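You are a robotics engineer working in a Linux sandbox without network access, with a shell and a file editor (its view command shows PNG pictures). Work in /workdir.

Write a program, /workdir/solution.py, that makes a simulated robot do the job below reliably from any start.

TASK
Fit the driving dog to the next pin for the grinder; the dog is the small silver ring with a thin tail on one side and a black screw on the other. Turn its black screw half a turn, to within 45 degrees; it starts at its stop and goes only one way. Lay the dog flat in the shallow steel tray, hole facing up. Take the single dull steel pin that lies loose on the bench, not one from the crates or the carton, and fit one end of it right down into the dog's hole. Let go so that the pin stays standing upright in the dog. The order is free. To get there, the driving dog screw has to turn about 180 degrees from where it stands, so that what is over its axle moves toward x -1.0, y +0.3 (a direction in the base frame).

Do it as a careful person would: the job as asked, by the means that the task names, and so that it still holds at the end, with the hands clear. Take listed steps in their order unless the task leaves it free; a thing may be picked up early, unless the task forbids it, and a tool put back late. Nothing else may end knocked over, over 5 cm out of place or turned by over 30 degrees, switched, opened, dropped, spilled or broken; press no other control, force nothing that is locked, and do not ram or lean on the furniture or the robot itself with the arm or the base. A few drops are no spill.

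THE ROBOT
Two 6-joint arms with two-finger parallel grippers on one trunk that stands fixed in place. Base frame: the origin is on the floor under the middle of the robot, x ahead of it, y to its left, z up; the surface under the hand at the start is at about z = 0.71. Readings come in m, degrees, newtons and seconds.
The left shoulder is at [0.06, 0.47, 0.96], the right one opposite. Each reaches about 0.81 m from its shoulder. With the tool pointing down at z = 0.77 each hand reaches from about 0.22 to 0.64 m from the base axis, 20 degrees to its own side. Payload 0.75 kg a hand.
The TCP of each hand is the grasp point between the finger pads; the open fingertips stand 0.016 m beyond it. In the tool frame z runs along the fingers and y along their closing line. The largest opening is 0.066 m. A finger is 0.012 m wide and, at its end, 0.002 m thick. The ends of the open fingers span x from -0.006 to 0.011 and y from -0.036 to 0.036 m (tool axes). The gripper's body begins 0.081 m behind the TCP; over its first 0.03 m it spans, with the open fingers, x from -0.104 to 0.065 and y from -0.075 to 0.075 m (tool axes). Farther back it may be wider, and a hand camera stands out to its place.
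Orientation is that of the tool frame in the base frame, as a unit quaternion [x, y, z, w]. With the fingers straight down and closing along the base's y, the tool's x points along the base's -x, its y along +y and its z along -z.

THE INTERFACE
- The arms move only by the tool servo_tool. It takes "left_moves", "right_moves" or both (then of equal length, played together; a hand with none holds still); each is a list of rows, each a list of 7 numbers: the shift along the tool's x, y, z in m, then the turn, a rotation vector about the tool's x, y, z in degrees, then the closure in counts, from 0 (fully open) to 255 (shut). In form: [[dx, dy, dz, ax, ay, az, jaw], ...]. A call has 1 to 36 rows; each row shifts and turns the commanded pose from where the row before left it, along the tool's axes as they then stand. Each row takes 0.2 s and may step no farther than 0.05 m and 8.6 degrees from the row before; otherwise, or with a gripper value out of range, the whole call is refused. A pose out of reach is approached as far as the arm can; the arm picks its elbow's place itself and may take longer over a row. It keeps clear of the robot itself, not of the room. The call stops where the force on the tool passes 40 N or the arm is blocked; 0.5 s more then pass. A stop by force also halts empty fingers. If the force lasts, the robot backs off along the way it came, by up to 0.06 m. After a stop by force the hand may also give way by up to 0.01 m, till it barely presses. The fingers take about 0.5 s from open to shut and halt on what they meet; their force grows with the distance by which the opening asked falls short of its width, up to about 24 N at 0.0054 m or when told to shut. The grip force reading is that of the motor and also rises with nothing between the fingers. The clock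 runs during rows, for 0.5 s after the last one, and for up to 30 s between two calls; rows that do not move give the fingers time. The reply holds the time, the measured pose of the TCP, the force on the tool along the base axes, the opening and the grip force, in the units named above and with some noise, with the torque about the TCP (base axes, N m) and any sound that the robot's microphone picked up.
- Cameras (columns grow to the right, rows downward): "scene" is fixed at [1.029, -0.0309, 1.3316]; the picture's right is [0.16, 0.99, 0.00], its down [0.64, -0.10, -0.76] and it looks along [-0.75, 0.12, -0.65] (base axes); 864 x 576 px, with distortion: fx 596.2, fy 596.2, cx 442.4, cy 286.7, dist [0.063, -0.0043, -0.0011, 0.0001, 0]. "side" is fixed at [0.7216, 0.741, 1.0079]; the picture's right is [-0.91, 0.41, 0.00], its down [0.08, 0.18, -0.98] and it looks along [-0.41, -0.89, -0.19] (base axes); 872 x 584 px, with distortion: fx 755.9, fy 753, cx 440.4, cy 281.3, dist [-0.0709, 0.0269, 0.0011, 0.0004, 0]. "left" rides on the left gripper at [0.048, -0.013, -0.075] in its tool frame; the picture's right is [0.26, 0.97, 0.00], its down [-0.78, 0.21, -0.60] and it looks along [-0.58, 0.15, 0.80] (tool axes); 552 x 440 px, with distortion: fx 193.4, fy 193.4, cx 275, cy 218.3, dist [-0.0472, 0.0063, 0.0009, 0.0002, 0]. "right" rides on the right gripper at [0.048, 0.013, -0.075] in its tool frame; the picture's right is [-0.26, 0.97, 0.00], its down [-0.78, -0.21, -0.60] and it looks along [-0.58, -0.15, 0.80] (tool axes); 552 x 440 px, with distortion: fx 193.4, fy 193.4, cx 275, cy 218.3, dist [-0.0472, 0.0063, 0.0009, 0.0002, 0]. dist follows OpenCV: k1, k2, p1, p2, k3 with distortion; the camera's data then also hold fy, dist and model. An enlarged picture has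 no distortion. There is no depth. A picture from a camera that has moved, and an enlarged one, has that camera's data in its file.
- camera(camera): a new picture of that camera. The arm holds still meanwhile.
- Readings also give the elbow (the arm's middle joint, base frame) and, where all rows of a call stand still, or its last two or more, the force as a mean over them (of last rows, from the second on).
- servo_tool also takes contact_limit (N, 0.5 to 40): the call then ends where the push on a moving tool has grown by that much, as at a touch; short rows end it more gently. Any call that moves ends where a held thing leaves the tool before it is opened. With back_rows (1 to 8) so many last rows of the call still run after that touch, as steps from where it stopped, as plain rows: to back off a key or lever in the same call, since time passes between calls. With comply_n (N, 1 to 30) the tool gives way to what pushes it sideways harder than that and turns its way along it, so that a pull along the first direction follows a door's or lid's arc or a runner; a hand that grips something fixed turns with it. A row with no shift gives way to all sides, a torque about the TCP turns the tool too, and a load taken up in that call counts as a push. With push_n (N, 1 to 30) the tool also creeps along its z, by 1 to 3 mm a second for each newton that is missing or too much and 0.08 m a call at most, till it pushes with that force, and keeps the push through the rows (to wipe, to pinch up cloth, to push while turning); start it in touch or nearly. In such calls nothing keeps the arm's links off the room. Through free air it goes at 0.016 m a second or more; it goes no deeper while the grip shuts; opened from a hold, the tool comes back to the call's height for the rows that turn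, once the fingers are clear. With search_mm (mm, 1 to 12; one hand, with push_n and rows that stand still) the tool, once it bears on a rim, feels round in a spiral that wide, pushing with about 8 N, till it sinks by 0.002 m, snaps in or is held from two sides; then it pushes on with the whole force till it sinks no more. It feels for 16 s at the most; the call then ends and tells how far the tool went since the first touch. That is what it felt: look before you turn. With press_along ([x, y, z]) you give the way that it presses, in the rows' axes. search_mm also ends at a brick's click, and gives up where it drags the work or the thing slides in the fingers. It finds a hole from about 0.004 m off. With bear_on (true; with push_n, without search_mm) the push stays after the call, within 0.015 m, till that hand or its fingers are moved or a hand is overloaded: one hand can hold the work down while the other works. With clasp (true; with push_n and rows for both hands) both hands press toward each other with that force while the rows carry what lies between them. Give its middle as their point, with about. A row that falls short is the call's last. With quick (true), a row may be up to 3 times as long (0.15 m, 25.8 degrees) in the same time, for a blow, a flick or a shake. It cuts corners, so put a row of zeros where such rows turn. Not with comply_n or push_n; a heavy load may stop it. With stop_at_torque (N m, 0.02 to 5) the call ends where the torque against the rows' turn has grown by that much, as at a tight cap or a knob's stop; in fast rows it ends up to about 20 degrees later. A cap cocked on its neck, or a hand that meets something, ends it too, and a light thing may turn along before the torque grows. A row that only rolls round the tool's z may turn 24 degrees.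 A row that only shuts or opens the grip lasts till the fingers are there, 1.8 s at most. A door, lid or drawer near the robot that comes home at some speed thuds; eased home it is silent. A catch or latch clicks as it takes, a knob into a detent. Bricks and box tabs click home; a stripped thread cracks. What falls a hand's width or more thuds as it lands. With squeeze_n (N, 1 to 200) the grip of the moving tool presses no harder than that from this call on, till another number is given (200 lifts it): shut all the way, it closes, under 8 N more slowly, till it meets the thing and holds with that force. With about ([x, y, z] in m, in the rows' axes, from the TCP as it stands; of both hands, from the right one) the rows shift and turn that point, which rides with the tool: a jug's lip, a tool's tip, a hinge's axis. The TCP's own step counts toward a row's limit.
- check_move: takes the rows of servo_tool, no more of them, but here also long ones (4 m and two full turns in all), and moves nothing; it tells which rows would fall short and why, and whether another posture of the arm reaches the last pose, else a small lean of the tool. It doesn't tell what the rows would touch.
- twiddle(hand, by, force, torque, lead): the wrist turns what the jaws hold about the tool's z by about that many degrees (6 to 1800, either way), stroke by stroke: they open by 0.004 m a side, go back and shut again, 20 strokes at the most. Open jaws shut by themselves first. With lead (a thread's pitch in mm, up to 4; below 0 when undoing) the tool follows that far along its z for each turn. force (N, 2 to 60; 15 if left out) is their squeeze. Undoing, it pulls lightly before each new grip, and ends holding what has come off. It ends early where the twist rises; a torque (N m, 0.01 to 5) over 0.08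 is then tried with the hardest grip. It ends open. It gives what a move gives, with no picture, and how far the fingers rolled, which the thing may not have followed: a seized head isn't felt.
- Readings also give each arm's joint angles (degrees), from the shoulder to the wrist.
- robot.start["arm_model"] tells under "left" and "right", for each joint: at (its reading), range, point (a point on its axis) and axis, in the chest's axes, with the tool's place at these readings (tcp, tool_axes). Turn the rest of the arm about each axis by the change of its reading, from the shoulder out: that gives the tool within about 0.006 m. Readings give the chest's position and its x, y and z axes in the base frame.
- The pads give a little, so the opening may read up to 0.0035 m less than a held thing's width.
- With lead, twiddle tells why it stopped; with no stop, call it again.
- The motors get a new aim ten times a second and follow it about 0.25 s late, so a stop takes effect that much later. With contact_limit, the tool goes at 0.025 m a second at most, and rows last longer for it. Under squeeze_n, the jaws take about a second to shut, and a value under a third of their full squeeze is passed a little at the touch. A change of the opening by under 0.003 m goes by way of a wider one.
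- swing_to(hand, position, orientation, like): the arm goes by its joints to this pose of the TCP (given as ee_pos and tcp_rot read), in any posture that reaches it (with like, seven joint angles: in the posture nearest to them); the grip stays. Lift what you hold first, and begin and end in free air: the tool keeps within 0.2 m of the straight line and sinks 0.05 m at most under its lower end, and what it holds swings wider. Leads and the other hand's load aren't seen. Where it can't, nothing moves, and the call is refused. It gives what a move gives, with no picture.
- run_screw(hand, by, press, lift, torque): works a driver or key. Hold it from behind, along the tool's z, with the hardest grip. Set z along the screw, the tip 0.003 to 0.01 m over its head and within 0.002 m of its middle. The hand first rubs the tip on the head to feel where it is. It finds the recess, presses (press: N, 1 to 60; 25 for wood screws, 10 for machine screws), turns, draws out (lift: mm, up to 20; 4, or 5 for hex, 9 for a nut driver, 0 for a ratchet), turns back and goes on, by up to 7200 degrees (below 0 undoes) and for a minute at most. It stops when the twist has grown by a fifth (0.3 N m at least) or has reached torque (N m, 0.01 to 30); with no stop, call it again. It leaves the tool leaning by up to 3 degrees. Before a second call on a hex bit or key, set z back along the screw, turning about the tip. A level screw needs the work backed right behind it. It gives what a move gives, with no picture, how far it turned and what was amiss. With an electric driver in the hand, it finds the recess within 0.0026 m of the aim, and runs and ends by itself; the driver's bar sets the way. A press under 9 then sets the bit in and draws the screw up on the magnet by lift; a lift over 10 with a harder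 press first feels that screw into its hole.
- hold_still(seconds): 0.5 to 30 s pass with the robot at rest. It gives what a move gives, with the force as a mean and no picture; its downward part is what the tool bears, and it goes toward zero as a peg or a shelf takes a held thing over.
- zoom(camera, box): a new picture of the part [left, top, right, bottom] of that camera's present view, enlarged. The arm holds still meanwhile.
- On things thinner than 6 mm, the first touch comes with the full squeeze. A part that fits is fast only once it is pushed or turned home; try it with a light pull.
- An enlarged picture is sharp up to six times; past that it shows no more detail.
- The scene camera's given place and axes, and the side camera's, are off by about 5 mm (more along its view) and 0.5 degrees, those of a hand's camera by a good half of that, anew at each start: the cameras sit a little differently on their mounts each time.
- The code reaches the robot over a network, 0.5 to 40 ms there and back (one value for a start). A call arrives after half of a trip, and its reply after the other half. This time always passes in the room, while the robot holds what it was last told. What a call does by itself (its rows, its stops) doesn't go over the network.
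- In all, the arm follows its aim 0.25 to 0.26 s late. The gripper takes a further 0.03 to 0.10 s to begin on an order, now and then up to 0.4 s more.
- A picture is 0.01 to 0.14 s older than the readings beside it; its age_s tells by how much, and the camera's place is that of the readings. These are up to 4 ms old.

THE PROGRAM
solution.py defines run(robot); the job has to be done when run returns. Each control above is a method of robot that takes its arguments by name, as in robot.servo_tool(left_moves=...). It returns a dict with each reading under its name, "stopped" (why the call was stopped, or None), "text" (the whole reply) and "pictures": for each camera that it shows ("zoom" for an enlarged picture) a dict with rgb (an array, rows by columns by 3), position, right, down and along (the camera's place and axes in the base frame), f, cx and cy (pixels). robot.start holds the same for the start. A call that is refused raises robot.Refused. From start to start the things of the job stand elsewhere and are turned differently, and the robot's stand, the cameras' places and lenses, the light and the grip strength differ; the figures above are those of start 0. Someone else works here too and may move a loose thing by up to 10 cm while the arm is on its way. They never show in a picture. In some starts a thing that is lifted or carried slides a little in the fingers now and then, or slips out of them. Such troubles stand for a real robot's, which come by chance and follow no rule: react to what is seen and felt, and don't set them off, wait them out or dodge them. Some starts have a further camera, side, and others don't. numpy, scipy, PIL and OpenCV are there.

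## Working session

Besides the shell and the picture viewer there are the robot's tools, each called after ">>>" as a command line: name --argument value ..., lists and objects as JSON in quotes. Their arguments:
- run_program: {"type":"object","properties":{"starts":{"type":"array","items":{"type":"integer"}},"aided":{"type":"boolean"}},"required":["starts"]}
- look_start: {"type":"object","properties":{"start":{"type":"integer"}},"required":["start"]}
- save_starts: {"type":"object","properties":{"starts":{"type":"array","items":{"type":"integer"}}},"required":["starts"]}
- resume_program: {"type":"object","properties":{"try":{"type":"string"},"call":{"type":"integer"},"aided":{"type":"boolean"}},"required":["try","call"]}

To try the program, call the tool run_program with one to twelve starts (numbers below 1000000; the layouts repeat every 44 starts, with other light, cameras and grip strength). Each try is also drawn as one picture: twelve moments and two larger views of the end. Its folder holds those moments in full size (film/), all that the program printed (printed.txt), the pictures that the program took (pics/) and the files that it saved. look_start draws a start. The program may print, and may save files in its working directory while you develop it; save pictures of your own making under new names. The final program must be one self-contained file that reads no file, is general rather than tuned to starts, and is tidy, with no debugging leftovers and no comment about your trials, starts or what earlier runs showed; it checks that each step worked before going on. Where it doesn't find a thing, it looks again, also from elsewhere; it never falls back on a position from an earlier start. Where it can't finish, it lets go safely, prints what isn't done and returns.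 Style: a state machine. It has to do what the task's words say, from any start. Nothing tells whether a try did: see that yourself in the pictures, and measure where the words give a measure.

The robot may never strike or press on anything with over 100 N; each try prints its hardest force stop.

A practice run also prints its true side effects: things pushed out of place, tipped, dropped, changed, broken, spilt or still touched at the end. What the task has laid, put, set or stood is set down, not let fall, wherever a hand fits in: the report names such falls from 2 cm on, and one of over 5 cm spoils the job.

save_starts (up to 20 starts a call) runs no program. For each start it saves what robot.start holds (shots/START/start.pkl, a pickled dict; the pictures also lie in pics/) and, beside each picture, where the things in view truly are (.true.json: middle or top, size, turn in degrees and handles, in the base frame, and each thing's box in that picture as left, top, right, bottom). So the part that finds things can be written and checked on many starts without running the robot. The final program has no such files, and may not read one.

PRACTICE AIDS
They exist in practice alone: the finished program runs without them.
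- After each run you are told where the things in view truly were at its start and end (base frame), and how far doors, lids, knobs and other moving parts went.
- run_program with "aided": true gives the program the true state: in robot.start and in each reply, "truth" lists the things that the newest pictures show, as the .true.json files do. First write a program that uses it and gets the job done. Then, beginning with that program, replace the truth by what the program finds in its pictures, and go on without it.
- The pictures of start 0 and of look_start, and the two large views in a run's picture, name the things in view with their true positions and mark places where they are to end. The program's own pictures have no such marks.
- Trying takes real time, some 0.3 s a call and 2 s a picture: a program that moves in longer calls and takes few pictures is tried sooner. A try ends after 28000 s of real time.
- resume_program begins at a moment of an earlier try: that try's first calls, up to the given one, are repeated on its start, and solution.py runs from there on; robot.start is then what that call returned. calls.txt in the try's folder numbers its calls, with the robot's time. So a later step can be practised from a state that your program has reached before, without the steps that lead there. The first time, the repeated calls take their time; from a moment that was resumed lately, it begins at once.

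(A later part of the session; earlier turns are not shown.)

```bash
cd /workdir; cat dev/geo.py dev/kin.py dev/shapes.py dev/arm.py
```

```text
import numpy as np
import cv2
from scipy.spatial.transform import Rotation

# --------------------------------------------------------------------------- geometry

EX, EY, EZ = np.eye(3)


def unit(v):
    v = np.asarray(v, float)
    return v / np.maximum(np.linalg.norm(v, axis=-1, keepdims=True), 1e-12)


def pose(position=(0, 0, 0), axes=None):
    T = np.eye(4)
    T[:3, 3] = position
    if axes is not None:
        T[:3, :3] = axes
    return T


def turn(degrees, about=(0, 0, 0)):
    """The turn by a rotation vector, in degrees, about a point."""
    R = cv2.Rodrigues(np.radians(np.asarray(degrees, float)))[0]
    return pose(about - R @ about, R)


def inv(T):
    return pose(-T[:3, :3].T @ T[:3, 3], T[:3, :3].T)


def apply(T, points):
    return np.asarray(points) @ T[:3, :3].T + T[:3, 3]


def apply_each(poses, points):
    return points @ np.swapaxes(poses[..., :3, :3], -1, -2) + poses[..., None, :3, 3]


def rotvec(T):
    return Rotation.from_matrix(T[:3, :3]).as_rotvec(degrees=True)


def gap(A, B):
    """Distance (m) and angle (degrees) between two poses."""
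    return np.linalg.norm(A[:3, 3] - B[:3, 3]), np.linalg.norm(rotvec(inv(A) @ B))


def offset(A, B):
    """The shift (mm) and the turn (degrees) from A to B, along the base axes."""
    return np.r_[1000 * (B[:3, 3] - A[:3, 3]), rotvec(B @ inv(A))]


def blend(A, B, s):
    T = A @ turn(s * rotvec(inv(A) @ B))
    T[:3, 3] = A[:3, 3] + s * (B[:3, 3] - A[:3, 3])
    return T


def angle(a, b):
    return np.degrees(np.arccos(np.clip(unit(a) @ unit(b), -1, 1)))


def swing(a, b, about=(0, 0, 0)):
    """The shortest turn that takes direction a to direction b."""
    return turn(unit(np.cross(a, b)) * angle(a, b), about)


def flat(x, y, z, yaw):
    return pose((x, y, z)) @ turn(yaw * EZ)


def heading(v):
    return np.degrees(np.arctan2(v[1], v[0]))


def raised(T, height):
    return pose(height * EZ) @ T


def backed(T, distance):
    return T @ pose(-distance * EZ)


def wrap(degrees):
    return (degrees + 180) % 360 - 180
from geo import *
import math

# --------------------------------------------------------------------------- kinematics


class Chain:
    """One arm: waist, shoulder, elbow and a three-axis wrist. The bias is what the joints truly add to their readings."""

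    TOOL = np.array([[0., 0, 1], [0, 1, 0], [-1, 0, 0]])
    MOVING = [0, 1, 3, 4, 5, 6]

    def __init__(self, model, chest):
        point = np.array(model["point"]) + chest
        upper = point[3] - point[1]
        self.shoulder = point[1]
        self.upper = np.linalg.norm(upper)
        self.crook = angle(upper, EZ) * np.sign(np.cross(EZ, upper) @ model["axis"][1]) - model["at"][1]
        self.fore = np.linalg.norm(point[5] - point[3])
        self.hand = np.linalg.norm(np.array(model["tcp"]) + chest - point[5])
        mirror = np.sign(model["axis"][0][2])
        self.sign = np.array([mirror, 1, 1, mirror, 1, mirror])
        self.low, self.high = np.array(model["range"])[self.MOVING].T
        self.bias = np.zeros(6)

    def frames(self, joints):
        """The tool's pose, and each joint's place and axis."""
        q = (joints + self.bias) * self.sign + (0, self.crook - 90, -self.crook, 0, 0, 0)
        R, place, places, axes = np.eye(3), self.shoulder, [], []
        for value, axis, link in zip(np.radians(q), (EZ, EY, EY, EX, EY, EX), (0, self.upper, self.fore, 0, 0, self.hand)):
            places.append(place)
            axes.append(R @ axis)
            R = R @ cv2.Rodrigues(value * axis)[0]
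            place = place + link * R[:, 0]
        return pose(place, R @ self.TOOL), np.array(places), np.array(axes) * self.sign[:, None]

    def forward(self, joints):
        return self.frames(joints)[0]

    def jacobian(self, joints, point=None):
        """Millimetres and degrees of a point on the tool for a degree of each joint."""
        T, places, axes = self.frames(joints)
        levers = (T[:3, 3] if point is None else point) - places
        return np.vstack([1000 * np.radians(np.cross(axes, levers).T), axes.T])

    def inverse(self, T):
        """Both wrist postures for each tool pose, whatever the joints' ranges; too far a pose gets a straight elbow."""
        x, y, z = np.moveaxis(T[..., :3, 3] - self.hand * T[..., :3, 2] - self.shoulder, -1, 0)
        span = np.sqrt(x * x + y * y + z * z)
        cosine = np.clip((span ** 2 - self.upper ** 2 - self.fore ** 2) / (2 * self.upper * self.fore), -1, 1)
        waist, bend = np.arctan2(y, x), np.arccos(cosine)
        lean = np.arccos(z / span) - np.arctan2(self.fore * np.sin(bend), self.upper + self.fore * cosine)
        cw, sw, cf, sf = np.cos(waist), np.sin(waist), np.cos(lean + bend), np.sin(lean + bend)
        forearm = np.array([[cw * sf, sw * sf, cf], [-sw, cw, 0 * cw], [-cw * cf, -sw * cf, sf]])
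        W = np.einsum("ij...,...jk->ik...", forearm, T[..., :3, :3] @ self.TOOL.T)
        wrist = [np.arctan2(W[1, 0], -W[2, 0]), np.arccos(np.clip(W[0, 0], -1, 1)), np.arctan2(W[0, 1], W[0, 2])]
        q = np.degrees(np.stack([waist, lean, bend] + wrist, -1)) + (0, -self.crook, self.crook, 0, 0, 0)
        flipped = q * (1, 1, 1, 1, -1, 1) + (0, 0, 0, 180, 0, 180)
        return wrap(np.stack([q, flipped], -2) * self.sign - self.bias)

    def room(self, joints):
        """Degrees left to the nearest end of a range; a nearly straight elbow and a folded wrist count as ends."""
        ends = np.minimum(joints - self.low, self.high - joints).min(axis=-1)
        return np.min([ends, (joints[..., 2] - self.crook - 8) / 3, 102 - abs(joints[..., 4])], axis=0)

    def follow(self, T, joints):
        """The joints near the given ones that come closest to a pose."""
        q = joints.copy()
        for _ in range(12):
            miss, J = offset(self.forward(q), T), self.jacobian(q)
            step = np.linalg.solve(J.T @ J + 0.002 * np.eye(6), J.T @ miss + 0.002 * (joints - q))
            q = q + step * min(1, 12 / max(abs(step).max(), 1e-9))
            if abs(step).max() < 0.005:
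                break
        return q

    def carry(self, place, joints):
        """The joints that bring the tool toward a place while the wrist stays as it is."""
        q = joints.copy()
        for _ in range(6):
            miss, J = 1000 * (place - self.forward(q)[:3, 3]), self.jacobian(q)[:3, :3]
            step = np.linalg.solve(J.T @ J + 0.3 * np.eye(3), J.T @ miss)
            q[:3] += step * min(1, 20 / max(abs(step).max(), 1e-9))
            q[2] = max(q[2], min(joints[2], self.crook + 20))
            if abs(step).max() < 0.2:
                break
        return q
from kin import *
from scipy.spatial import ConvexHull

# --------------------------------------------------------------------------- shapes


def segment(a, b, count):
    """Sample points along a straight edge, each with its tangent."""
    a, b = np.asarray(a, float), np.asarray(b, float)
    s = (np.arange(count)[:, None] + 0.5) / count
    return np.hstack([a + s * (b - a), np.tile(unit(b - a), (count, 1))])


def circle(axis, at, radius, count):
    """Sample points round an axis through the origin, each with its tangent."""
    phase = np.linspace(0, 2 * np.pi, count, endpoint=False)[:, None]
    spoke = np.cos(phase) * EY + np.sin(phase) * np.cross(axis, EY)
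    return np.hstack([at * axis + radius * spoke, np.cross(axis, spoke)])


def flanks(axis, start, end, radius, count, eye):
    """The two lines that bound a cylinder as seen from the eye."""
    across = eye - (eye @ axis) * axis
    ratio = radius / max(np.linalg.norm(across), radius)
    front = unit(across)
    side = np.cross(axis, front) * np.sqrt(1 - ratio ** 2)
    feet = [radius * (ratio * front + sign * side) for sign in (-1, 1)]
    return np.vstack([segment(foot + start * axis, foot + end * axis, count) for foot in feet])


def corners(xs, ys, zs):
    return np.array([(x, y, z) for x in xs for y in ys for z in zs], float)


class Solid:
    """A convex body, as the half-spaces that bound it."""

    def __init__(self, planes):
        self.planes = planes

    @classmethod
    def around(cls, points):
        return cls(np.unique(ConvexHull(points).equations.round(7), axis=0))

    @classmethod
    def box(cls, *spans):
        low, high = np.sort(spans).T
        return cls(np.column_stack([np.vstack([np.eye(3), -np.eye(3)]), np.r_[-high, low]]))

    @classmethod
    def rod(cls, axis, start, end, radius, bevel=0.0):
        rings = [(start, radius - bevel), (start + bevel, radius), (end - bevel, radius), (end, radius - bevel)]
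        return cls.around(np.vstack([circle(axis, at, r, 20)[:, :3] for at, r in rings])).grown(-0.0001)

    def moved(self, T):
        return Solid(self.planes @ inv(T))

    def grown(self, margin):
        return Solid(self.planes - (0, 0, 0, margin))

    def hides(self, eye, points):
        outside = points @ self.planes[:, :3].T + self.planes[:, 3]
        rate = (eye - points) @ self.planes[:, :3].T + 1e-12
        cut = -outside / rate
        return np.where(rate < 0, cut, 0).max(axis=1, initial=0) < np.where(rate > 0, cut, 1).min(axis=1, initial=1)


class Shape:
    """A thing known by its edges."""

    def weights(self, points):
        """What an edge counts at each sample; it is negative where there should be none."""
        return np.ones(len(points))

    def merit(self, points, support):
        return support.mean()


class Dog(Shape):
    """Origin in the middle of the ring, x toward the screw, z along the hole."""

    name = "dog"
    RING, REST, WIDTH, WEIGHT = 0.017, 0.007, 0.034, 0.9
    TAIL, TAIL_END = 0.0035, -0.050
    HEAD, HEAD_START, HEAD_END = 0.0067, 0.023, 0.034
    period, yaw_step, SURE = 360, 8, 0.4
    bounds = corners((TAIL_END, HEAD_END), (-RING, RING), (-REST, REST))
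    solids = [Solid.rod(EZ, -REST, REST, RING, 0.001), Solid.rod(EX, TAIL_END, HEAD_START, TAIL - 0.0005),
              Solid.rod(EX, HEAD_START, HEAD_END, HEAD - 0.0003)]
    boxes = [Solid.box((-RING, RING), (-RING, RING), (-REST, REST)),
             Solid.box((TAIL_END, HEAD_END), (-HEAD, HEAD), (-HEAD, HEAD))]
    core = np.vstack([circle(EZ, 0, RING, 12), segment((TAIL_END - 0.004, 0, 0), (HEAD_END + 0.006, 0, 0), 10)])[:, :3]
    rims = np.vstack([circle(EZ, s * z, r, n) for s in (-1, 1) for z, r, n in
                      ((0.007, 0.016, 36), (0.006, 0.017, 36), (0.007, 0.007, 20))]
                     + [circle(EX, TAIL_END, TAIL - 0.0005, 8), circle(EX, HEAD_START, HEAD - 0.0002, 18),
                        circle(EX, HEAD_END, HEAD - 0.0002, 18)])
    halo = np.vstack([segment((-0.06, s * 0.018, 0), (-0.03, s * 0.018, 0), 3) for s in (-1, 1)]
                     + [segment((-0.03, s * 0.04, 0), (0.05, s * 0.04, 0), 6) for s in (-1, 1)]
                     + [segment((x, -0.012, 0), (x, 0.012, 0), 4) for x in (-0.066, 0.054)])[:, :3]

    def edges(self, eye):
        return np.vstack([self.rims, flanks(EZ, -0.006, 0.006, self.RING, 5, eye),
                          flanks(EX, self.TAIL_END + 0.001, -self.RING, self.TAIL, 12, eye),
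                          flanks(EX, self.HEAD_START, self.HEAD_END, self.HEAD, 6, eye)])


class Pin(Shape):
    """Origin in the middle, x along the pin."""

    name = "pin"
    HALF, REST, WIDTH, WEIGHT = 0.075, 0.006, 0.012, 1.3
    period, yaw_step, SURE = 180, 1.5, 0.36
    bounds = corners((-HALF, HALF), (-REST, REST), (-REST, REST))
    solids = [Solid.rod(EX, -HALF, HALF, REST, 0.001)]
    boxes = [Solid.box((-HALF, HALF), (-REST, REST), (-REST, REST))]
    core = np.outer(np.linspace(-HALF, HALF, 16), EX)
    rims = np.vstack([circle(EX, s * x, r, 20) for s in (-1, 1) for x, r in ((0.075, 0.005), (0.074, 0.006))])
    halo = np.vstack([segment((-0.08, y, 0), (0.08, y, 0), 6) for y in (-0.03, -0.02, 0.02, 0.03)]
                     + [segment((x, -0.012, 0), (x, 0.012, 0), 6) for x in (-0.092, 0.092)])[:, :3]

    def edges(self, eye):
        parts = ((0, 0.074, 18), (0.079, 0.092, 6))
        return np.vstack([self.rims] + [flanks(EX, s * a, s * b, self.REST, n, eye) for a, b, n in parts for s in (-1, 1)])

    def weights(self, points):
        return np.where(abs(points[:, 0]) < self.HALF + 0.001, 1, -2)

    def merit(self, points, support):
        """Its own stripes and any long edge match the flanks, so the poorer end counts as much as all the rest."""
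        real = self.weights(points) > 0
        whole = support[real].sum() / max(real.sum(), 20)
        ends = [support[near & real].mean() - support[near & ~real].sum() / 12
                for near in (points[:, 0] < -0.0735, points[:, 0] > 0.0735) if (near & real).sum() > 6]
        return (whole + min(ends, default=whole)) / 2


class Tray(Shape):
    """Origin in the middle of the rim, x along the long side."""

    name = "tray"
    LONG, WIDE, WALL, REST, FLOOR = 0.1, 0.065, 0.003, 0.025, 0.003
    PROFILE = np.array([(0.3, -0.3), (2.6, -0.3), (0.5, -24), (3.2, -21.8), (6.2, -22)]) / 1000
    period, yaw_step, SURE = 180, 1.5, 0.42
    bounds = core = corners((-LONG, LONG), (-WIDE, WIDE), (-REST, 0))
    boxes = [Solid.box((-LONG, LONG), (WIDE - WALL, WIDE), (-REST, 0)),
             Solid.box((LONG - WALL, LONG), (-WIDE, WIDE), (-REST, 0))]
    boxes += [wall.moved(turn(180 * EZ)) for wall in boxes]
    solids = [wall.grown(-0.0008) for wall in boxes] + [Solid.box((-LONG, LONG), (-WIDE, WIDE), (-REST, FLOOR - REST)).grown(-0.0008)]
    halo = circle(EZ, 0, 1, 24)[:, :3] * (0.17, 0.135, 0)

    def edges(self, eye):
        lines = []
        for inset, z in self.PROFILE:
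            x, y = self.LONG - inset, self.WIDE - inset
            for s in (-1, 1):
                lines += [segment((0.008 - x, s * y, z), (x - 0.008, s * y, z), 14),
                          segment((s * x, 0.008 - y, z), (s * x, y - 0.008, z), 10)]
        return np.vstack(lines)

    def depth_inside(self, points):
        """How far points, in the tray's frame, lie within its walls."""
        return (np.array([self.LONG, self.WIDE]) - self.WALL - abs(points[..., :2])).min(axis=-1)


class Fingers(Shape):
    """The two fingers at a given opening, in the tool frame."""

    TIP = np.array([(-1.3, -0.25, 16), (8.5, -0.15, 16.2), (8.5, 1.35, 16.2), (-1.3, 1.35, 16)]) / 1000
    KNEE = np.array([(-17, 4.1, -28), (17.8, 2.75, -28), (17.8, 19.9, -28), (-17, 19.9, -28)]) / 1000
    ROOT = corners((-0.029, 0.027), (0.007, 0.026), (-0.044, -0.056))
    PARTS = [Solid.around(np.vstack([TIP, KNEE])), Solid.around(np.vstack([KNEE, ROOT]))]

    def __init__(self, opening):
        self.sides = [pose((0, s * opening / 2, 0), np.diag([1, s, 1])) for s in (-1, 1)]
        self.solids = [part.grown(-0.0003).moved(side) for part in self.PARTS for side in self.sides]
        self.bounds = corners((-0.008, 0.012), (-opening / 2 - 0.006, opening / 2 + 0.006), (0, 0.016))

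    def edges(self, eye):
        lines = [(self.TIP[0], self.TIP[1], 8)] + [(a, a + 0.5 * (b - a), 12) for a, b in zip(self.TIP, self.KNEE)]
        return np.vstack([segment(apply(side, a), apply(side, b), n) for a, b, n in lines for side in self.sides])

    def skin(self):
        points = np.vstack([*np.linspace(self.TIP, self.KNEE, 7), self.ROOT[::2]])
        return np.vstack([apply(side, points) for side in self.sides])


DOG, PIN, TRAY = Dog(), Pin(), Tray()
from vision import *

# --------------------------------------------------------------------------- arms

WIDEST = 0.066


class Setback(Exception):
    """A step did not work out; the state machine takes stock and goes on from what it finds."""


class Arm:
    """Moves one soft arm. A joint sags under weight, and slides only when its aim leads it by enough."""

    LEAD = np.array([0.16, 0.38, 0.38, 0.2, 0.23, 0.12])
    LEARNING = np.array([0.1, 0.3, 0.15, 0.1, 0.12, 0.05])
    HULL = np.vstack([corners((-0.03, 0.03), np.linspace(-0.078, 0.078, 5), (-0.072, -0.1)),
                      corners([0.065], (-0.028, 0.028), (-0.068, -0.1)), corners((-0.07, -0.106), (-0.027, 0.027), [-0.082]),
                      corners([-0.125], (-0.027, 0.027), (-0.11, -0.14))])

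    def __init__(self, robot, side):
        self.robot, self.side = robot, side
        self.chain = Chain(robot.start["arm_model"][side], np.array(robot.start["chest position"]))
        self.trim, self.lead = np.array([0.03, 0.12, 0, 0, 0, 0]), self.LEAD
        self.jaw = 0
        self.partner = self.aim = self.load = self.grasp = None
        self.read(robot.start)
        self.mount = inv(self.pose) @ View.of(robot.start["pictures"][side]).frame

    @property
    def pose(self):
        return self.chain.forward(self.joints)

    @property
    def held(self):
        return self.pose @ self.grasp

    def as_read(self, joints):
        return self.chain.forward(joints - self.chain.bias)

    def grips(self, width):
        return -0.004 < self.opening - width < 0.003

    def body(self, poses, opening, laden=False):
        """Points on fingers, hand and forearm for each tool pose, and the margin that each needs."""
        parts = [(Fingers(opening).skin(), 0.003), (self.HULL, 0.014), (np.outer((-0.13, -0.165, -0.2), EZ), 0.055)]
        if laden and self.load:
            parts.append((apply(self.grasp, self.load.core), 0.009))
        hand = apply_each(poses, np.vstack([points for points, _ in parts]).astype(np.float32))
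        wrist = hand[..., -1:, :]
        forearm = wrist + np.arange(0.05, 0.26, 0.05)[:, None] * unit(self.chain.shoulder - wrist)
        margins = [margin for points, margin in parts for _ in points] + [0.045] * forearm.shape[-2]
        return np.concatenate([hand, forearm.astype(np.float32)], -2), np.array(margins, np.float32)

    def boxes(self):
        """The room that hand and forearm now take up."""
        T, places, _ = self.chain.frames(self.joints)
        half = self.opening / 2 + 0.02
        hand = [Solid.box((-0.02, 0.02), (-half, half), (-0.07, 0.016)), Solid.box((-0.03, 0.065), (-0.078, 0.078), (-0.11, -0.068)),
                Solid.box((-0.125, 0), (-0.027, 0.027), (-0.14, -0.08)), Solid.box((-0.05, 0.05), (-0.05, 0.05), (-0.25, -0.1))]
        forearm = Solid.box((0, self.chain.fore), (-0.05, 0.05), (-0.05, 0.05))
        return [box.moved(T) for box in hand] + [forearm.moved(pose(places[2]) @ swing(EX, places[4] - places[2]))]

    def read(self, reply):
        joints = np.array(reply[self.side + "_joint angles"], float)[Chain.MOVING]
        J = self.chain.jacobian(joints)[:3]
        finer = 1000 * (reply[self.side + "_ee_pos"] - self.as_read(joints)[:3, 3])
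        self.joints = joints + J.T @ np.linalg.solve(J @ J.T + np.eye(3), finer)
        self.opening = reply[self.side + "_opening"]
        self.reply = reply  # dev

    def call(self, control, **arguments):
        reply = control(**arguments)
        self.read(reply)
        self.partner.read(reply)
        if reply["stopped"]:
            self.aim = None
            raise Setback(f"the {self.side} arm was stopped: {reply['stopped']}")
        for arm in (self, self.partner):
            if arm.load and arm.opening < 0.004:
                raise Setback(f"the {arm.load.name} has left the {arm.side} hand")

    def anchor(self):
        """Rows only add to the commanded pose, so give it a known value."""
        aim = self.aim_for(self.joints)
        T = self.as_read(aim)
        self.call(self.robot.swing_to, hand=self.side, position=T[:3, 3].tolist(),
                  orientation=Rotation.from_matrix(T[:3, :3]).as_quat().tolist())
        self.aim = aim

    def aim_for(self, joints, ways=0, press=0):
        """The aim that slides the joints the given ways to these angles, or just holds them there, pressing down (N)."""
        T, places, axes = self.chain.frames(joints)
        elbow, hand, tip = (-np.cross(axes, p - places)[:, 2] for p in (places[2], apply(T, (-0.01, 0, -0.1)), T[:3, 3]))
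        weight = (self.load.WEIGHT if self.load else 0) - press
        sag = elbow * (0, 1.7, 0, 0, 0, 0) + hand * (0, 2.5, 0.8, 4, 0.8, 0) + weight * tip * (0, 0.3, 0.25, 1, 0.6, 0)
        return joints + self.trim - sag + ways * (self.lead + sag * (0, 0.5, 0, 0, 0, 0))

    def play(self, stations, pace=1.0):
        """Lead the aim through joint stations."""
        if self.aim is None:
            self.anchor()
        rows, aim, last = [], self.aim, self.as_read(self.aim)
        for station in stations:
            change = station - aim
            sweep = np.array([gap(self.as_read(aim + s * change), self.as_read(aim + (s + 0.2) * change))
                              for s in (0, 0.4, 0.8)]).max(axis=0) * 5
            count = int(max(sweep[0] / 0.03, sweep[1] / 6.5, abs(change).max() / 8) / pace) + 1
            for s in np.arange(1, count + 1) / count:
                here = self.as_read(aim + s * change)
                step, last = inv(last) @ here, here
                rows.append([float(v) for v in (*step[:3, 3], *rotvec(step))] + [self.jaw])
            aim = station
        self.aim = None
        for first in range(0, len(rows), 36):
            self.call(self.robot.servo_tool, **{self.side + "_moves": rows[first:first + 36]})
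        self.aim = aim

    def land(self, stations, pace=1.0, free=True):
        """Go through joint stations, leading each joint by its friction, and rest at the last with slack joints."""
        ways = np.clip(np.diff(np.vstack([self.joints, *stations]), axis=0) / 0.08, -1, 1)
        aims = [self.aim_for(station, way) for station, way in zip(stations, ways)]
        began = self.joints  # dev
        self.play(aims + [aims[-1]] * 2 + [self.aim_for(stations[-1])], pace)
        _move(self, began, stations, ways, aims, free)  # dev
        if free:
            lesson = self.LEARNING * np.clip(stations[-1] - self.joints, -0.5, 0.5)
            self.trim += lesson
            self.lead = np.clip(self.lead + lesson * ways[-1], 0.3 * self.LEAD, 2 * self.LEAD)

    def line(self, T, free=True):
        """Move straight to a pose. Only a move through free air tells how the joints need trimming."""
        start, joints, stations = self.pose, self.joints, []
        distance, degrees = gap(start, T)
        count = int(max(distance / 0.012, degrees / 4)) + 1
        for s in np.r_[[0.25] * int(distance > 0.004), 1:count + 1] / count:
            joints = self.chain.follow(blend(start, T, s), joints)
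            stations.append(joints)
        if self.chain.room(np.array(stations)).min() < min(-0.5, self.chain.room(self.joints) - 0.1):
            raise Setback(f"the {self.side} arm can't reach")
        self.land(stations, 0.6, free)

    def settle(self, T, within=0.001, tries=4):
        for _ in range(tries):
            self.line(T)
            if gap(self.pose, T)[0] < within:
                break

    def rub(self, T, press):
        """Slide to a nearby pose while pressing down, and let the shoulder follow whatever gives way beneath."""
        goal = self.chain.follow(T, self.joints)
        sliding = self.aim_for(goal, np.clip((goal - self.joints) / 0.08, -1, 1), press)
        sinking = self.aim_for(goal, np.eye(6)[1], press)
        self.play([sliding] * 3 + [sinking] * 4 + [self.aim_for(goal)], 0.35)

    def set_opening(self, width):
        self.jaw = int(np.clip(round(255 * (1 - width / WIDEST)), 0, 255))
        self.play([self.aim_for(self.joints) if self.aim is None else self.aim] * 3)

    def withdraw(self, distance):
        """Let go, back off along the fingers and open wide."""
        self.load = None
        self.set_opening(self.opening + 0.016)
        self.line(backed(self.pose, distance))
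        self.set_opening(WIDEST)
```

```bash
cd /workdir; cat dev/vision.py dev/eyes.py
```

```text
from shapes import *
from collections import namedtuple

# --------------------------------------------------------------------------- vision

Fit = namedtuple("Fit", "pose quality seen covariance")
DOWNWARD = np.diag([1., -1, -1])
BINS = 12
BENCH, STAND_FRONT = 0.71, 0.175
BROAD, NARROW = (6, 4, 3, 2, 1.5, 1, 0.8), (2, 1.5, 1.2, 1, 0.8)


class View:
    """A picture with its camera, and the solids known to stand in the camera's way."""

    def __init__(self, image, frame, focus, centre, lens=(0, 0, 0, 0, 0), screens=()):
        self.image, self.frame, self.lens, self.screens = image, frame, lens, list(screens)
        self.focus, self.centre = np.asarray(focus, float), np.asarray(centre, float)
        self.size = np.array(image.shape[1::-1])
        self.slopes = {}

    @classmethod
    def of(cls, picture):
        axes = Rotation.from_matrix(np.column_stack([picture[k] for k in ("right", "down", "along")])).as_matrix()
        return cls(np.asarray(picture["rgb"], np.float32), pose(picture["position"], axes),
                   (picture["f"], picture.get("fy", picture["f"])), (picture["cx"], picture["cy"]),
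                   picture.get("dist", (0, 0, 0, 0, 0)))

    @property
    def eye(self):
        return self.frame[:3, 3]

    def project(self, points):
        local = (points - self.eye) @ self.frame[:3, :3]
        x, y = np.moveaxis(local[..., :2] / np.maximum(local[..., 2:], 1e-3), -1, 0)
        k1, k2, p1, p2, k3 = self.lens
        r = np.minimum(x * x + y * y, 4)
        gain = 1 + r * (k1 + r * (k2 + r * k3)) + 2 * p1 * np.clip(y, -2, 2) + 2 * p2 * np.clip(x, -2, 2)
        return np.stack([x * gain + p2 * r, y * gain + p1 * r], -1) * self.focus + self.centre

    def holds(self, pixels, border=3):
        return ((pixels > border) & (pixels < self.size - 1 - border)).all(axis=-1)

    def flattened(self, axes, middle, half, step):
        """The picture redrawn on the plane through a point, at so many metres a pixel."""
        half = np.ceil(np.asarray(half) / step)
        grid = np.stack(np.meshgrid(np.arange(-half[0], half[0] + 1), np.arange(-half[1], half[1] + 1)), -1)
        source = self.project(middle + step * grid @ axes[:, :2].T).astype(np.float32)
        shrink = step * self.focus[0] / np.linalg.norm(middle - self.eye)
        image = cv2.GaussianBlur(self.image, (0, 0), max(0.3, 0.4 * shrink))
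        local = (middle - self.eye) @ axes
        return View(cv2.remap(image, source, None, cv2.INTER_CUBIC, borderMode=cv2.BORDER_REPLICATE),
                    pose(self.eye, axes), [local[2] / step] * 2, half - local[:2] / step, screens=self.screens)

    def from_above(self, height, step):
        return self.flattened(DOWNWARD, np.array([0.47, 0, BENCH + height]), (0.45, 0.8), step)

    def slope(self, blur):
        """The picture's gradients, in units of what a plain surface shows."""
        if blur not in self.slopes:
            image = cv2.GaussianBlur(self.image, (0, 0), blur)
            gx, gy = (cv2.Scharr(image, -1, *order) / 32 for order in ((1, 0), (0, 1)))
            plain = np.percentile(np.sqrt((gx[::3, ::3] ** 2 + gy[::3, ::3] ** 2).sum(-1)), 35) + 0.25
            self.slopes[blur] = gx / plain, gy / plain
        return self.slopes[blur]

    def edge_maps(self):
        """For each direction, how surely an edge facing that way passes each pixel."""
        gx, gy = self.slope(0.8)
        maps = []
        for phase in np.arange(BINS) * np.pi / BINS:
            c, s = math.cos(phase), math.sin(phase)
            across = contrast(gx, gy, c, s)
            beside = [cv2.warpAffine(across, np.float32([[1, 0, k * c], [0, 1, k * s]]), across.shape[::-1])
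                      for k in (-1, 1)]
            ridge = certainty(across) * (across > 0.9 * np.maximum(*beside))
            maps.append(cv2.GaussianBlur(cv2.dilate(ridge, cv2.getStructuringElement(cv2.MORPH_CROSS, (3, 3))), (0, 0), 0.9))
        return maps

    def outline(self, model, T):
        """A model's visible edge samples: own points, pixels and normals, and the share not screened off."""
        eye = apply(inv(T), self.eye)
        edges = model.edges(eye)
        for solid in model.solids:
            edges = edges[~solid.hides(eye, edges[:, :3])]
        points = apply(T, edges[:, :3])
        pixels = self.project(points)
        free = self.holds(pixels)
        for solid in self.screens:
            free &= ~solid.hides(self.eye, points)
        along = unit(self.project(points + 1e-4 * edges[:, 3:] @ T[:3, :3].T) - pixels)
        return edges[free, :3], pixels[free], along[free, ::-1] * (1, -1), free.mean()

    def crossings(self, pixels, normals, reach, blur):
        """Where edges cross each normal within reach, and how surely; soft ones, like shadows, count little."""
        steps = np.arange(-reach - 2, reach + 3, dtype=float)
        line = pixels[:, None] + steps[:, None] * normals[:, None]
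        aside = blur * 2 * normals[:, None, ::-1] * (1, -1)
        gx, gy = (sum(cv2.remap(g, (line + k * aside).astype(np.float32), None, cv2.INTER_CUBIC) for k in (-1, 0, 1)) / 3
                  for g in self.slope(blur))
        profile = contrast(gx, gy, normals[:, 0, None, None], normals[:, 1, None, None])
        early, before, here, after, late = (profile[:, k:k + 2 * reach + 1] for k in range(5))
        peak = (here > before) & (here >= after)
        where = steps[2:-2] + peak * 0.5 * (after - before) / np.maximum(2 * here - before - after, 1e-6)
        return where, peak * certainty(1.3 * (here - np.minimum(early, late)))


def contrast(gx, gy, c, s):
    across, along = (np.sqrt(np.einsum("...k,...k", g, g)) for g in (gx * c + gy * s, gy * c - gx * s))
    return np.maximum(across - along, 0) * (along < 0.5 * across)


def certainty(strength):
    return strength ** 2 / (strength ** 2 + 7)


def search(view, model, guesses, reach, keep, crowding=0.0):
    """Slide each guess over a flattened view; the best-matching poses with their scores."""
    step = ((guesses[0][:3, 3] - view.eye) @ view.frame[:3, 2]) / view.focus[0]
    r = int(np.ceil(reach / step))
    maps = [np.pad(m, r) for m in view.edge_maps()]
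    clutter = np.max(maps, axis=0)
    found = []
    for T in guesses:
        points, pixels, normals, seen = view.outline(model, T)
        weights = model.weights(points).astype(np.float32)
        if (weights > 0).sum() < 12:
            continue
        bins = np.round(np.arctan2(normals[:, 1], normals[:, 0]) * BINS / np.pi).astype(int) % BINS
        score = np.zeros((2 * r + 1, 2 * r + 1), np.float32)
        for (u, v), k, weight in zip(np.round(pixels).astype(int), bins, weights):
            score += weight * maps[k][v:v + 2 * r + 1, u:u + 2 * r + 1]
        score *= seen ** 0.3 / (weights > 0).sum()
        if crowding:
            halo = view.project(apply(T, model.halo))
            for u, v in np.round(halo[view.holds(halo)]).astype(int):
                score -= crowding / len(halo) * clutter[v:v + 2 * r + 1, u:u + 2 * r + 1]
        _, best, _, where = cv2.minMaxLoc(score)
        depth = (T[:3, 3] - view.eye) @ view.frame[:3, 2]
        found.append((best, pose(view.frame[:3, :2] @ (np.array(where) - r) * depth / view.focus[0]) @ T))
    return sorted(found, key=lambda item: -item[0])[:keep]


def refine(view, model, T, prior, spread, widths):
    """Pull a pose onto the picture's edges. The spread (mm and degrees, own axes) ties it to the prior."""
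    tie = 1 / np.asarray(spread, float) ** 2
    nudges = [pose(1e-4 * e) for e in np.eye(3)] + [turn(0.1 * e) for e in np.eye(3)]
    for width in widths:
        points, pixels, normals, seen = view.outline(model, T)
        if len(points) < 12:
            return Fit(T, 0.0, seen, np.diag(1 / tie))
        where, sure = view.crossings(pixels, normals, int(2.5 * width + 1), 1.8 if width > 2 else 1.0)
        J = np.column_stack([10 * ((view.project(apply(T @ n, points)) - pixels) * normals).sum(1) for n in nudges])
        away = offset(np.eye(4), inv(prior) @ T)
        step = np.zeros(6)
        for _ in range(4):
            pull = sure * np.exp(-0.5 * ((where - (J @ step)[:, None]) / width) ** 2)
            support = pull.max(axis=1)
            pull = pull ** 2 / ((pull ** 2).sum(axis=1, keepdims=True) + 0.08) / (1 + width ** 2)
            pull[model.weights(points) < 0] = 0
            covariance = np.linalg.inv((J.T * pull.sum(1)) @ J + np.diag(tie))
            step = covariance @ (J.T @ (pull * where).sum(1) - tie * away)
        T = T @ pose(step[:3] / 1000) @ turn(step[3:])
    to_base = np.kron(np.eye(2), T[:3, :3])
    return Fit(T, float(model.merit(points, support)), seen, to_base @ covariance @ to_base.T)


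def locate(view, model, guess, spread, reach, yaws=(0,)):
    """Find a model within reach of a guess."""
    middle = guess[:3, 3]
    ray = unit(middle - view.eye)
    axes = (swing(view.frame[:3, 2], ray) @ view.frame)[:3, :3]
    size = np.linalg.norm(model.bounds, axis=1).max()
    coarse = view.flattened(axes, middle, [1.5 * size + reach] * 2, max(size / 110, reach / 120))
    scatter = np.random.default_rng(0).uniform(-1.6, 1.6, (180 // len(yaws), 6)) * spread
    scatter[0] = 0
    guesses = [pose(ray * (ray @ guess[:3, :3] @ d[:3]) / 1000) @ guess @ turn(yaw * EZ) @ turn(d[3:])
               for yaw in yaws for d in scatter]

    def best_from(starts):
        priors = [guess @ turn(heading((inv(guess) @ T)[:3, 0]) * EZ) if len(yaws) > 1 else guess for T in starts]
        fits = [refine(view, model, T, prior, spread, widths) for T, prior in zip(starts, priors) for widths in (BROAD, NARROW)]
        return max(fits, key=lambda fit: fit.quality * fit.seen ** 0.2)

    fit = best_from([guess] + [T for _, T in search(coarse, model, guesses, reach, 4)])
    for _ in range(3):
        T, quality = fit.pose, fit.quality
        shaken = [T @ turn(sign * min(spread[k], 2) * np.eye(3)[k - 3]) for k in (4, 5) for sign in (-1, 1)]
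        shaken += [turn(degrees * ray, apply(T, end * EX)) @ T for degrees in (-1, 1) for end in (-size, size)]
        shaken += [pose(aside * unit(np.cross(ray, T[:3, 0]))) @ T for aside in (-0.0036, -0.0018, 0.0018, 0.0036)]
        shaken += [pose(sign * 0.025 * (middle - view.eye)) @ T for sign in (-1, 0, 1)]
        fit = best_from(shaken + [pose(T[:3, 3], guess[:3, :3])] + [T @ turn(180 * EZ)] * (len(yaws) > 1))
        if fit.quality < quality + 0.02:
            break
    return fit


def candidates(view, model, count=4):
    """The likeliest separate places of a thing lying on the bench, with their scores."""
    places = corners((0.25, 0.45, 0.65), np.arange(-0.4, 0.5, 0.2), [BENCH + model.REST])
    guesses = [flat(*place, yaw) for place in places for yaw in np.arange(0, model.period, model.yaw_step)]
    level = view.from_above(model.REST, 0.0015)
    level.screens = []
    chosen = []
    for score, T in search(level, model, guesses, 0.1, 400, crowding=0.8):
        apart = all(gap(T, other)[0] > 0.04 for _, other in chosen)
        if apart and T[0, 3] > STAND_FRONT + 0.03 and view.outline(model, T)[3] > 0.6:
            chosen.append((score, T))
        if len(chosen) == count:
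            break
    return chosen


def red_bins(view):
    """Boxes round whatever is red and stands tall on the bench."""
    step, red = 0.005, True
    for height in (0.075, 0.01):
        level = view.from_above(height, step)
        red = red & (level.image[..., 0] > 12 + 1.8 * level.image[..., 1:].max(axis=-1))
    boxes = []
    for outline in cv2.findContours(red.astype(np.uint8), cv2.RETR_EXTERNAL, cv2.CHAIN_APPROX_SIMPLE)[0]:
        if cv2.contourArea(outline) * step ** 2 > 0.002:
            ground = level.eye[:2] + (outline[:, 0] - level.centre) * (step, -step)
            (x, y), (long, wide), yaw = cv2.minAreaRect(ground.astype(np.float32))
            box = Solid.box((-long / 2, long / 2), (-wide / 2, wide / 2), (0, 0.12))
            boxes.append(box.grown(0.012).moved(flat(x, y, BENCH, yaw)))
    return boxes


def consensus(facts):
    """The point that agrees best with planes (normal, distance, error), paying little heed to those that stand out."""
    normals, values, errors = facts[:, :3], facts[:, 3], facts[:, 4]
    weights = 1 / errors
    for tolerance in np.geomspace(40, 2, 12):
        point = np.linalg.lstsq(normals * weights[:, None], values * weights, rcond=None)[0]
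        weights = 1 / np.hypot(errors, (normals @ point - values) / tolerance)
    return point
from arm import *

# --------------------------------------------------------------------------- looking


class World:
    """A Kalman filter over the joints' biases, the scene camera's error, the bench's height and what rests on it."""

    SLOTS = {"left": slice(0, 6), "right": slice(6, 12), "scene": slice(12, 18), "bench": slice(18, 19),
             DOG: slice(19, 22), PIN: slice(22, 25), TRAY: slice(25, 28)}
    JOINT_DOUBT = [1.5, 0.8, 1.2, 2.5, 2.0, 2.5]

    def __init__(self, arms, scene):
        self.arms, self.scene = arms, scene.frame
        self.doubt = np.diag(np.array(self.JOINT_DOUBT * 2 + [9] * 3 + [0.6] * 3 + [2] + [300] * 9) ** 2)
        self.bench = BENCH
        self.resting, self.vacated, self.letdowns, self.bins = {}, [], [], red_bins(scene)
        for side, arm in arms.items():
            H = np.zeros((3, len(self.doubt)))
            H[:, self.SLOTS[side]] = arm.chain.jacobian(arm.joints)[:3]
            self.absorb(H, np.zeros(3), 36 * np.eye(3))

    @property
    def hole(self):
        return apply(self.resting[DOG], DOG.REST * EZ)

    @property
    def screw(self):
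        """The heading from the dog's hole to its screw."""
        return heading(self.resting[DOG][:3, 0])

    def camera(self, name):
        return self.scene if name == "scene" else self.arms[name].pose @ self.arms[name].mount

    def boxes(self, *without):
        return [box.moved(T) for model, T in self.resting.items() if model not in without for box in model.boxes]

    def beyond_known(self, points):
        """How far points lie outside the part of the bench that the things have shown to be there."""
        known = np.vstack([apply(T, 0.6 * model.bounds) for model, T in self.vacated + list(self.resting.items())])
        sides = ConvexHull(known[:, :2]).equations
        return (points[..., :2] @ sides[:, :2].T + sides[:, 2]).max(axis=-1)

    def in_tray(self, points, slack=0.0):
        return TRAY in self.resting and TRAY.depth_inside(apply(inv(self.resting[TRAY]), points)).min() > -slack

    def lying(self, model, T):
        """The pose of a thing lying flat beneath a given one."""
        floor = TRAY.FLOOR if model is not TRAY and self.in_tray(T[:3, 3]) else 0
        return flat(T[0, 3], T[1, 3], self.bench + floor + model.REST, heading(T[:3, 0]))

    def assume(self, model, T, doubt=300):
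        slot = self.SLOTS[model]
        self.doubt[slot], self.doubt[:, slot] = 0, 0
        self.doubt[slot, slot] = doubt ** 2 * np.eye(3)
        self.resting[model] = T

    def forget(self, model):
        self.letdowns.append((model, self.resting.pop(model)))

    def distrust(self, camera, model, T):
        """What speaks against a find: it was given up there before, or it shows in line with something else."""
        eye = self.camera(camera)[:3, 3]
        beyond = eye + 1.5 * (apply(T, model.core) - eye)
        in_line = np.any([box.grown(0.003).hides(eye, beyond) for box in self.boxes(model) + self.bins], axis=0)
        again = sum(other is model and gap(T, before)[0] < 0.03 for other, before in self.letdowns)
        return 0.1 * again + 0.25 * in_line.mean() ** 2

    def absorb(self, H, miss, noise):
        gain = self.doubt @ H.T @ np.linalg.inv(H @ self.doubt @ H.T + noise)
        keep = np.eye(len(gain)) - gain @ H
        self.doubt = keep @ self.doubt @ keep.T + gain @ noise @ gain.T
        change = {name: (gain @ miss)[slot] for name, slot in self.SLOTS.items()}
        for side, arm in self.arms.items():
            arm.chain.bias += change[side]
        self.scene = pose(change["scene"][:3] / 1000) @ turn(change["scene"][3:], self.scene[:3, 3]) @ self.scene
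        self.bench += change["bench"][0] / 1000
        for model, T in self.resting.items():
            x, y, yaw = change[model]
            self.resting[model] = pose(np.array([x, y, change["bench"][0]]) / 1000) @ T @ turn(yaw * EZ)

    def leverage(self, camera, model, place):
        """How the filter's unknowns show in a camera's sighting of a thing."""
        H = np.zeros((6, len(self.doubt)))
        if camera == "scene":
            lever = np.radians(np.cross(np.eye(3), 1000 * (place - self.scene[:3, 3])).T)
            H[:, self.SLOTS[camera]] = np.block([[np.eye(3), lever], [np.zeros((3, 3)), np.eye(3)]])
        else:
            H[:, self.SLOTS[camera]] = self.arms[camera].chain.jacobian(self.arms[camera].joints, place)
        H[[0, 1, 5], self.SLOTS[model]] = -np.eye(3)
        H[2, self.SLOTS["bench"]] = -1
        return H

    def scatter(self, camera, model):
        """By how many millimetres and degrees a camera may see a resting thing off its believed pose."""
        H = self.leverage(camera, model, self.resting[model][:3, 3])
        spread = np.sqrt(np.diag(H @ self.doubt @ H.T))
        return 3 + spread[:3].max(), 0.5 + spread[3:5].max()

    def sight(self, camera, model, fit):
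        """Take in a sighting of a thing that lies flat. False, and nothing changes, if it can't be lying so."""
        ray = 1000 * (fit.pose - self.camera(camera))[:3, 3]
        noise = 4 * fit.covariance + np.diag([0.8] * 3 + [0.4] * 3) ** 2
        noise[:3, :3] += 0.008 ** 2 * np.outer(ray, ray)
        if model is TRAY:
            noise *= 5 / fit.seen ** 2
        if model is PIN:
            noise[3:, 3:] += 1e4 * np.outer(fit.pose[:3, 0], fit.pose[:3, 0])
        H = self.leverage(camera, model, fit.pose[:3, 3])
        record(self, camera, model, fit)
        before = self.doubt.copy(), dict(self.resting)
        self.doubt[self.SLOTS[camera], self.SLOTS[camera]] += 0.08 ** 2 * np.eye(6)
        for moved in [False] * (model in self.resting) + [True] * bool(fit.seen > 0.7):
            if moved:
                self.assume(model, self.lying(model, fit.pose))
            miss = offset(fit.pose, self.resting[model])
            surprise = miss @ np.linalg.solve(H @ self.doubt @ H.T + noise, miss)
            trace("      sight", camera, model.name, miss, round(surprise, 1))
            if surprise < (16 if moved else 30):
                self.absorb(H, miss, noise)
                return True
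        self.doubt, self.resting = before
        return False


class Eyes:
    """Takes pictures and finds the things in them."""

    def __init__(self, robot, arms, world):
        self.robot, self.arms, self.world = robot, arms, world
        self.wide = {name: View.of(robot.start["pictures"][name]) for name in ("scene", "left", "right")}

    @property
    def loads(self):
        return [arm.load for arm in self.arms.values()]

    def screens(self, *without):
        fingers = [solid.moved(arm.pose) for arm in self.arms.values() for solid in Fingers(arm.opening).solids]
        loads = [box.moved(arm.held) for arm in self.arms.values() if arm.load and arm.load not in without
                 for box in arm.load.boxes]
        return [solid.grown(0.0008) for solid in fingers + loads + self.world.boxes(*without)]

    def covers(self, camera, points):
        """The share of some points that lie in a camera's field."""
        wide = self.wide[camera]
        wide.frame = self.world.camera(camera)
        return wide.holds(wide.project(points)).mean()

    def zoom(self, camera, points, margin):
        """An enlarged picture of some points with a margin (m) round them."""
        wide = self.wide[camera]
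        wide.frame = self.world.camera(camera)
        pixels = wide.project(points)
        pad = margin * wide.focus / max((points.mean(axis=0) - wide.eye) @ wide.frame[:3, 2], 0.03)
        low, high = np.clip([pixels.min(axis=0) - pad, pixels.max(axis=0) + pad], 0, wide.size)
        size = wide.size * np.clip(((high - low) / wide.size).max(), 1 / 7, 0.99)
        low = np.clip((low + high - size) / 2, 0, wide.size - size)
        reply = self.robot.zoom(camera=camera, box=[int(v) for v in (*low, *(low + size))])
        view = View.of(reply["pictures"]["zoom"])
        view.frame = wide.frame
        return view

    def fit_mount(self, arm):
        """Place a hand's camera by the fingertips in its picture."""
        fingers = Fingers(arm.opening)
        view = self.zoom(arm.side, apply(arm.pose, fingers.bounds), 0.012)
        fit = locate(view, fingers, arm.pose, (3, 3, 3, 0.3, 0.3, 0.3), 0.01)
        show("fingers", view, fingers, arm.pose, fit)
        if fit.quality > 0.5:
            arm.mount = inv(fit.pose) @ view.frame
        return fit.quality > 0.5

    def examine(self, camera, model, guess, millimetres, degrees, any_yaw=False):
        """The fit of a thing near a guess in an enlarged picture, or None if it doesn't show there."""
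        if self.covers(camera, apply(guess, model.bounds)) < 0.4:
            return None
        reach = 0.012 + 0.002 * millimetres
        view = self.zoom(camera, apply(guess, model.bounds), reach)
        view.screens = self.screens(model)
        spread = [millimetres] * 3 + [0.01 if model is PIN else degrees, degrees, 3 if model not in self.loads else degrees]
        fit = locate(view, model, guess, spread, reach, yaws=range(0, 360, 12) if any_yaw else (0,))
        show(f"{camera} {model.name}", view, model, guess, fit)
        return fit if fit.quality > model.SURE and fit.seen > 0.3 else None

    def look(self, camera, model):
        """Whether a thing lies about where it is believed to; the sighting is taken in."""
        fit = self.examine(camera, model, self.world.resting[model], *self.world.scatter(camera, model), model is DOG)
        return bool(fit) and self.world.sight(camera, model, fit)

    def find(self, camera, models):
        """Search all of the bench that a camera shows."""
        view = View.of(self.robot.camera(camera=camera)["pictures"][camera])
        millimetres, degrees = (14, 0.8) if camera == "scene" else (10, 2.5)
        for model in models:
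            view.frame, view.screens = self.world.camera(camera), self.screens(model)
            rated = []
            for score, guess in candidates(view, model):
                trace("   candidate", model.name, round(score, 2), guess[:3, 3] * 1000, heading(guess[:3, 0]))
                if fit := self.examine(camera, model, guess, millimetres, degrees, model is DOG):
                    trust = fit.quality - model.SURE - self.world.distrust(camera, model, fit.pose)
                    if trust > 0:
                        rated.append((score + trust, fit))
                    if trust > 0.15 and fit.seen > 0.8:
                        break
            for _, fit in sorted(rated, key=lambda item: -item[0]):
                if self.world.sight(camera, model, fit):
                    break

    def gauge(self, pin, end, doubt):
        """The standing pin's pose against the dog, by all cameras that show both. One end is known within a doubt (mm)."""
        dog, expected = self.world.resting[DOG], apply(pin, end * EX)
        facts = [(*normal, 0, error / 1000) for normal, error in zip(np.eye(3), doubt)]
        planes = [0.15 * pin[:3, 1], 0.15 * pin[:3, 2]]
        for camera in self.wide:
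            if self.covers(camera, np.array([self.world.hole, expected])) < 1:
                continue
            view = self.zoom(camera, np.vstack([apply(dog, DOG.bounds), apply(pin, np.outer((0.03, end), EX))]), 0.014)
            screens = self.screens(PIN, DOG) + [box for arm in self.arms.values() if arm.side != camera for box in arm.boxes()[1:]]
            view.screens = screens + [PIN.solids[0].moved(pin)]
            ring = locate(view, DOG, dog, (6, 6, 6, 1, 1, 6), 0.018)
            astray = pose((ring.pose - dog)[:3, 3])
            view.screens = screens + [box.moved(ring.pose) for box in DOG.boxes]
            stick = locate(view, PIN, astray @ pin, (*doubt[::-1], 0.01, 2, 2), 0.002 * max(doubt))
            show(camera + " stick", view, PIN, astray @ pin, stick)
            view.screens = screens + [PIN.solids[0].grown(0.0005).moved(stick.pose)]
            ring = refine(view, DOG, ring.pose, ring.pose, (2, 2, 2, 0.5, 0.5, 2), NARROW)
            show(camera + " ring", view, DOG, dog, ring)
            if stick.quality < 0.4 or ring.quality < 0.35 or min(stick.seen, ring.seen) < 0.25:
                continue
            ray, eye = apply(stick.pose, end * EX) - view.eye, view.eye + (dog - ring.pose)[:3, 3]
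            across, pixel = unit(np.cross(stick.pose[:3, 0], ray)), np.linalg.norm(ray) / view.focus[0]
            for normal, error in ((across, 0.00005 + 0.4 * pixel), (unit(np.cross(ray, across)), 0.0002 + pixel)):
                facts.append((*normal, normal @ (eye - expected), error))
            planes.append(across)
        if len(planes) < 3:
            return None
        axis = np.linalg.svd(np.array(planes))[2][-1]
        shift = consensus(np.array(facts))
        trace("   gauge", 1000 * (expected + shift - self.world.hole), "shift", 1000 * shift, "res", 1000 * (np.array(facts)[3:, :4] @ (*shift, -1)), "lean", np.degrees(axis[:2] * np.sign(axis[2]) + pin[:2, 0]), np.degrees(np.array(planes)[2:] @ axis))
        return pose(shift) @ swing(pin[:3, 0], axis * np.sign(axis @ pin[:3, 0]), expected) @ pin
```

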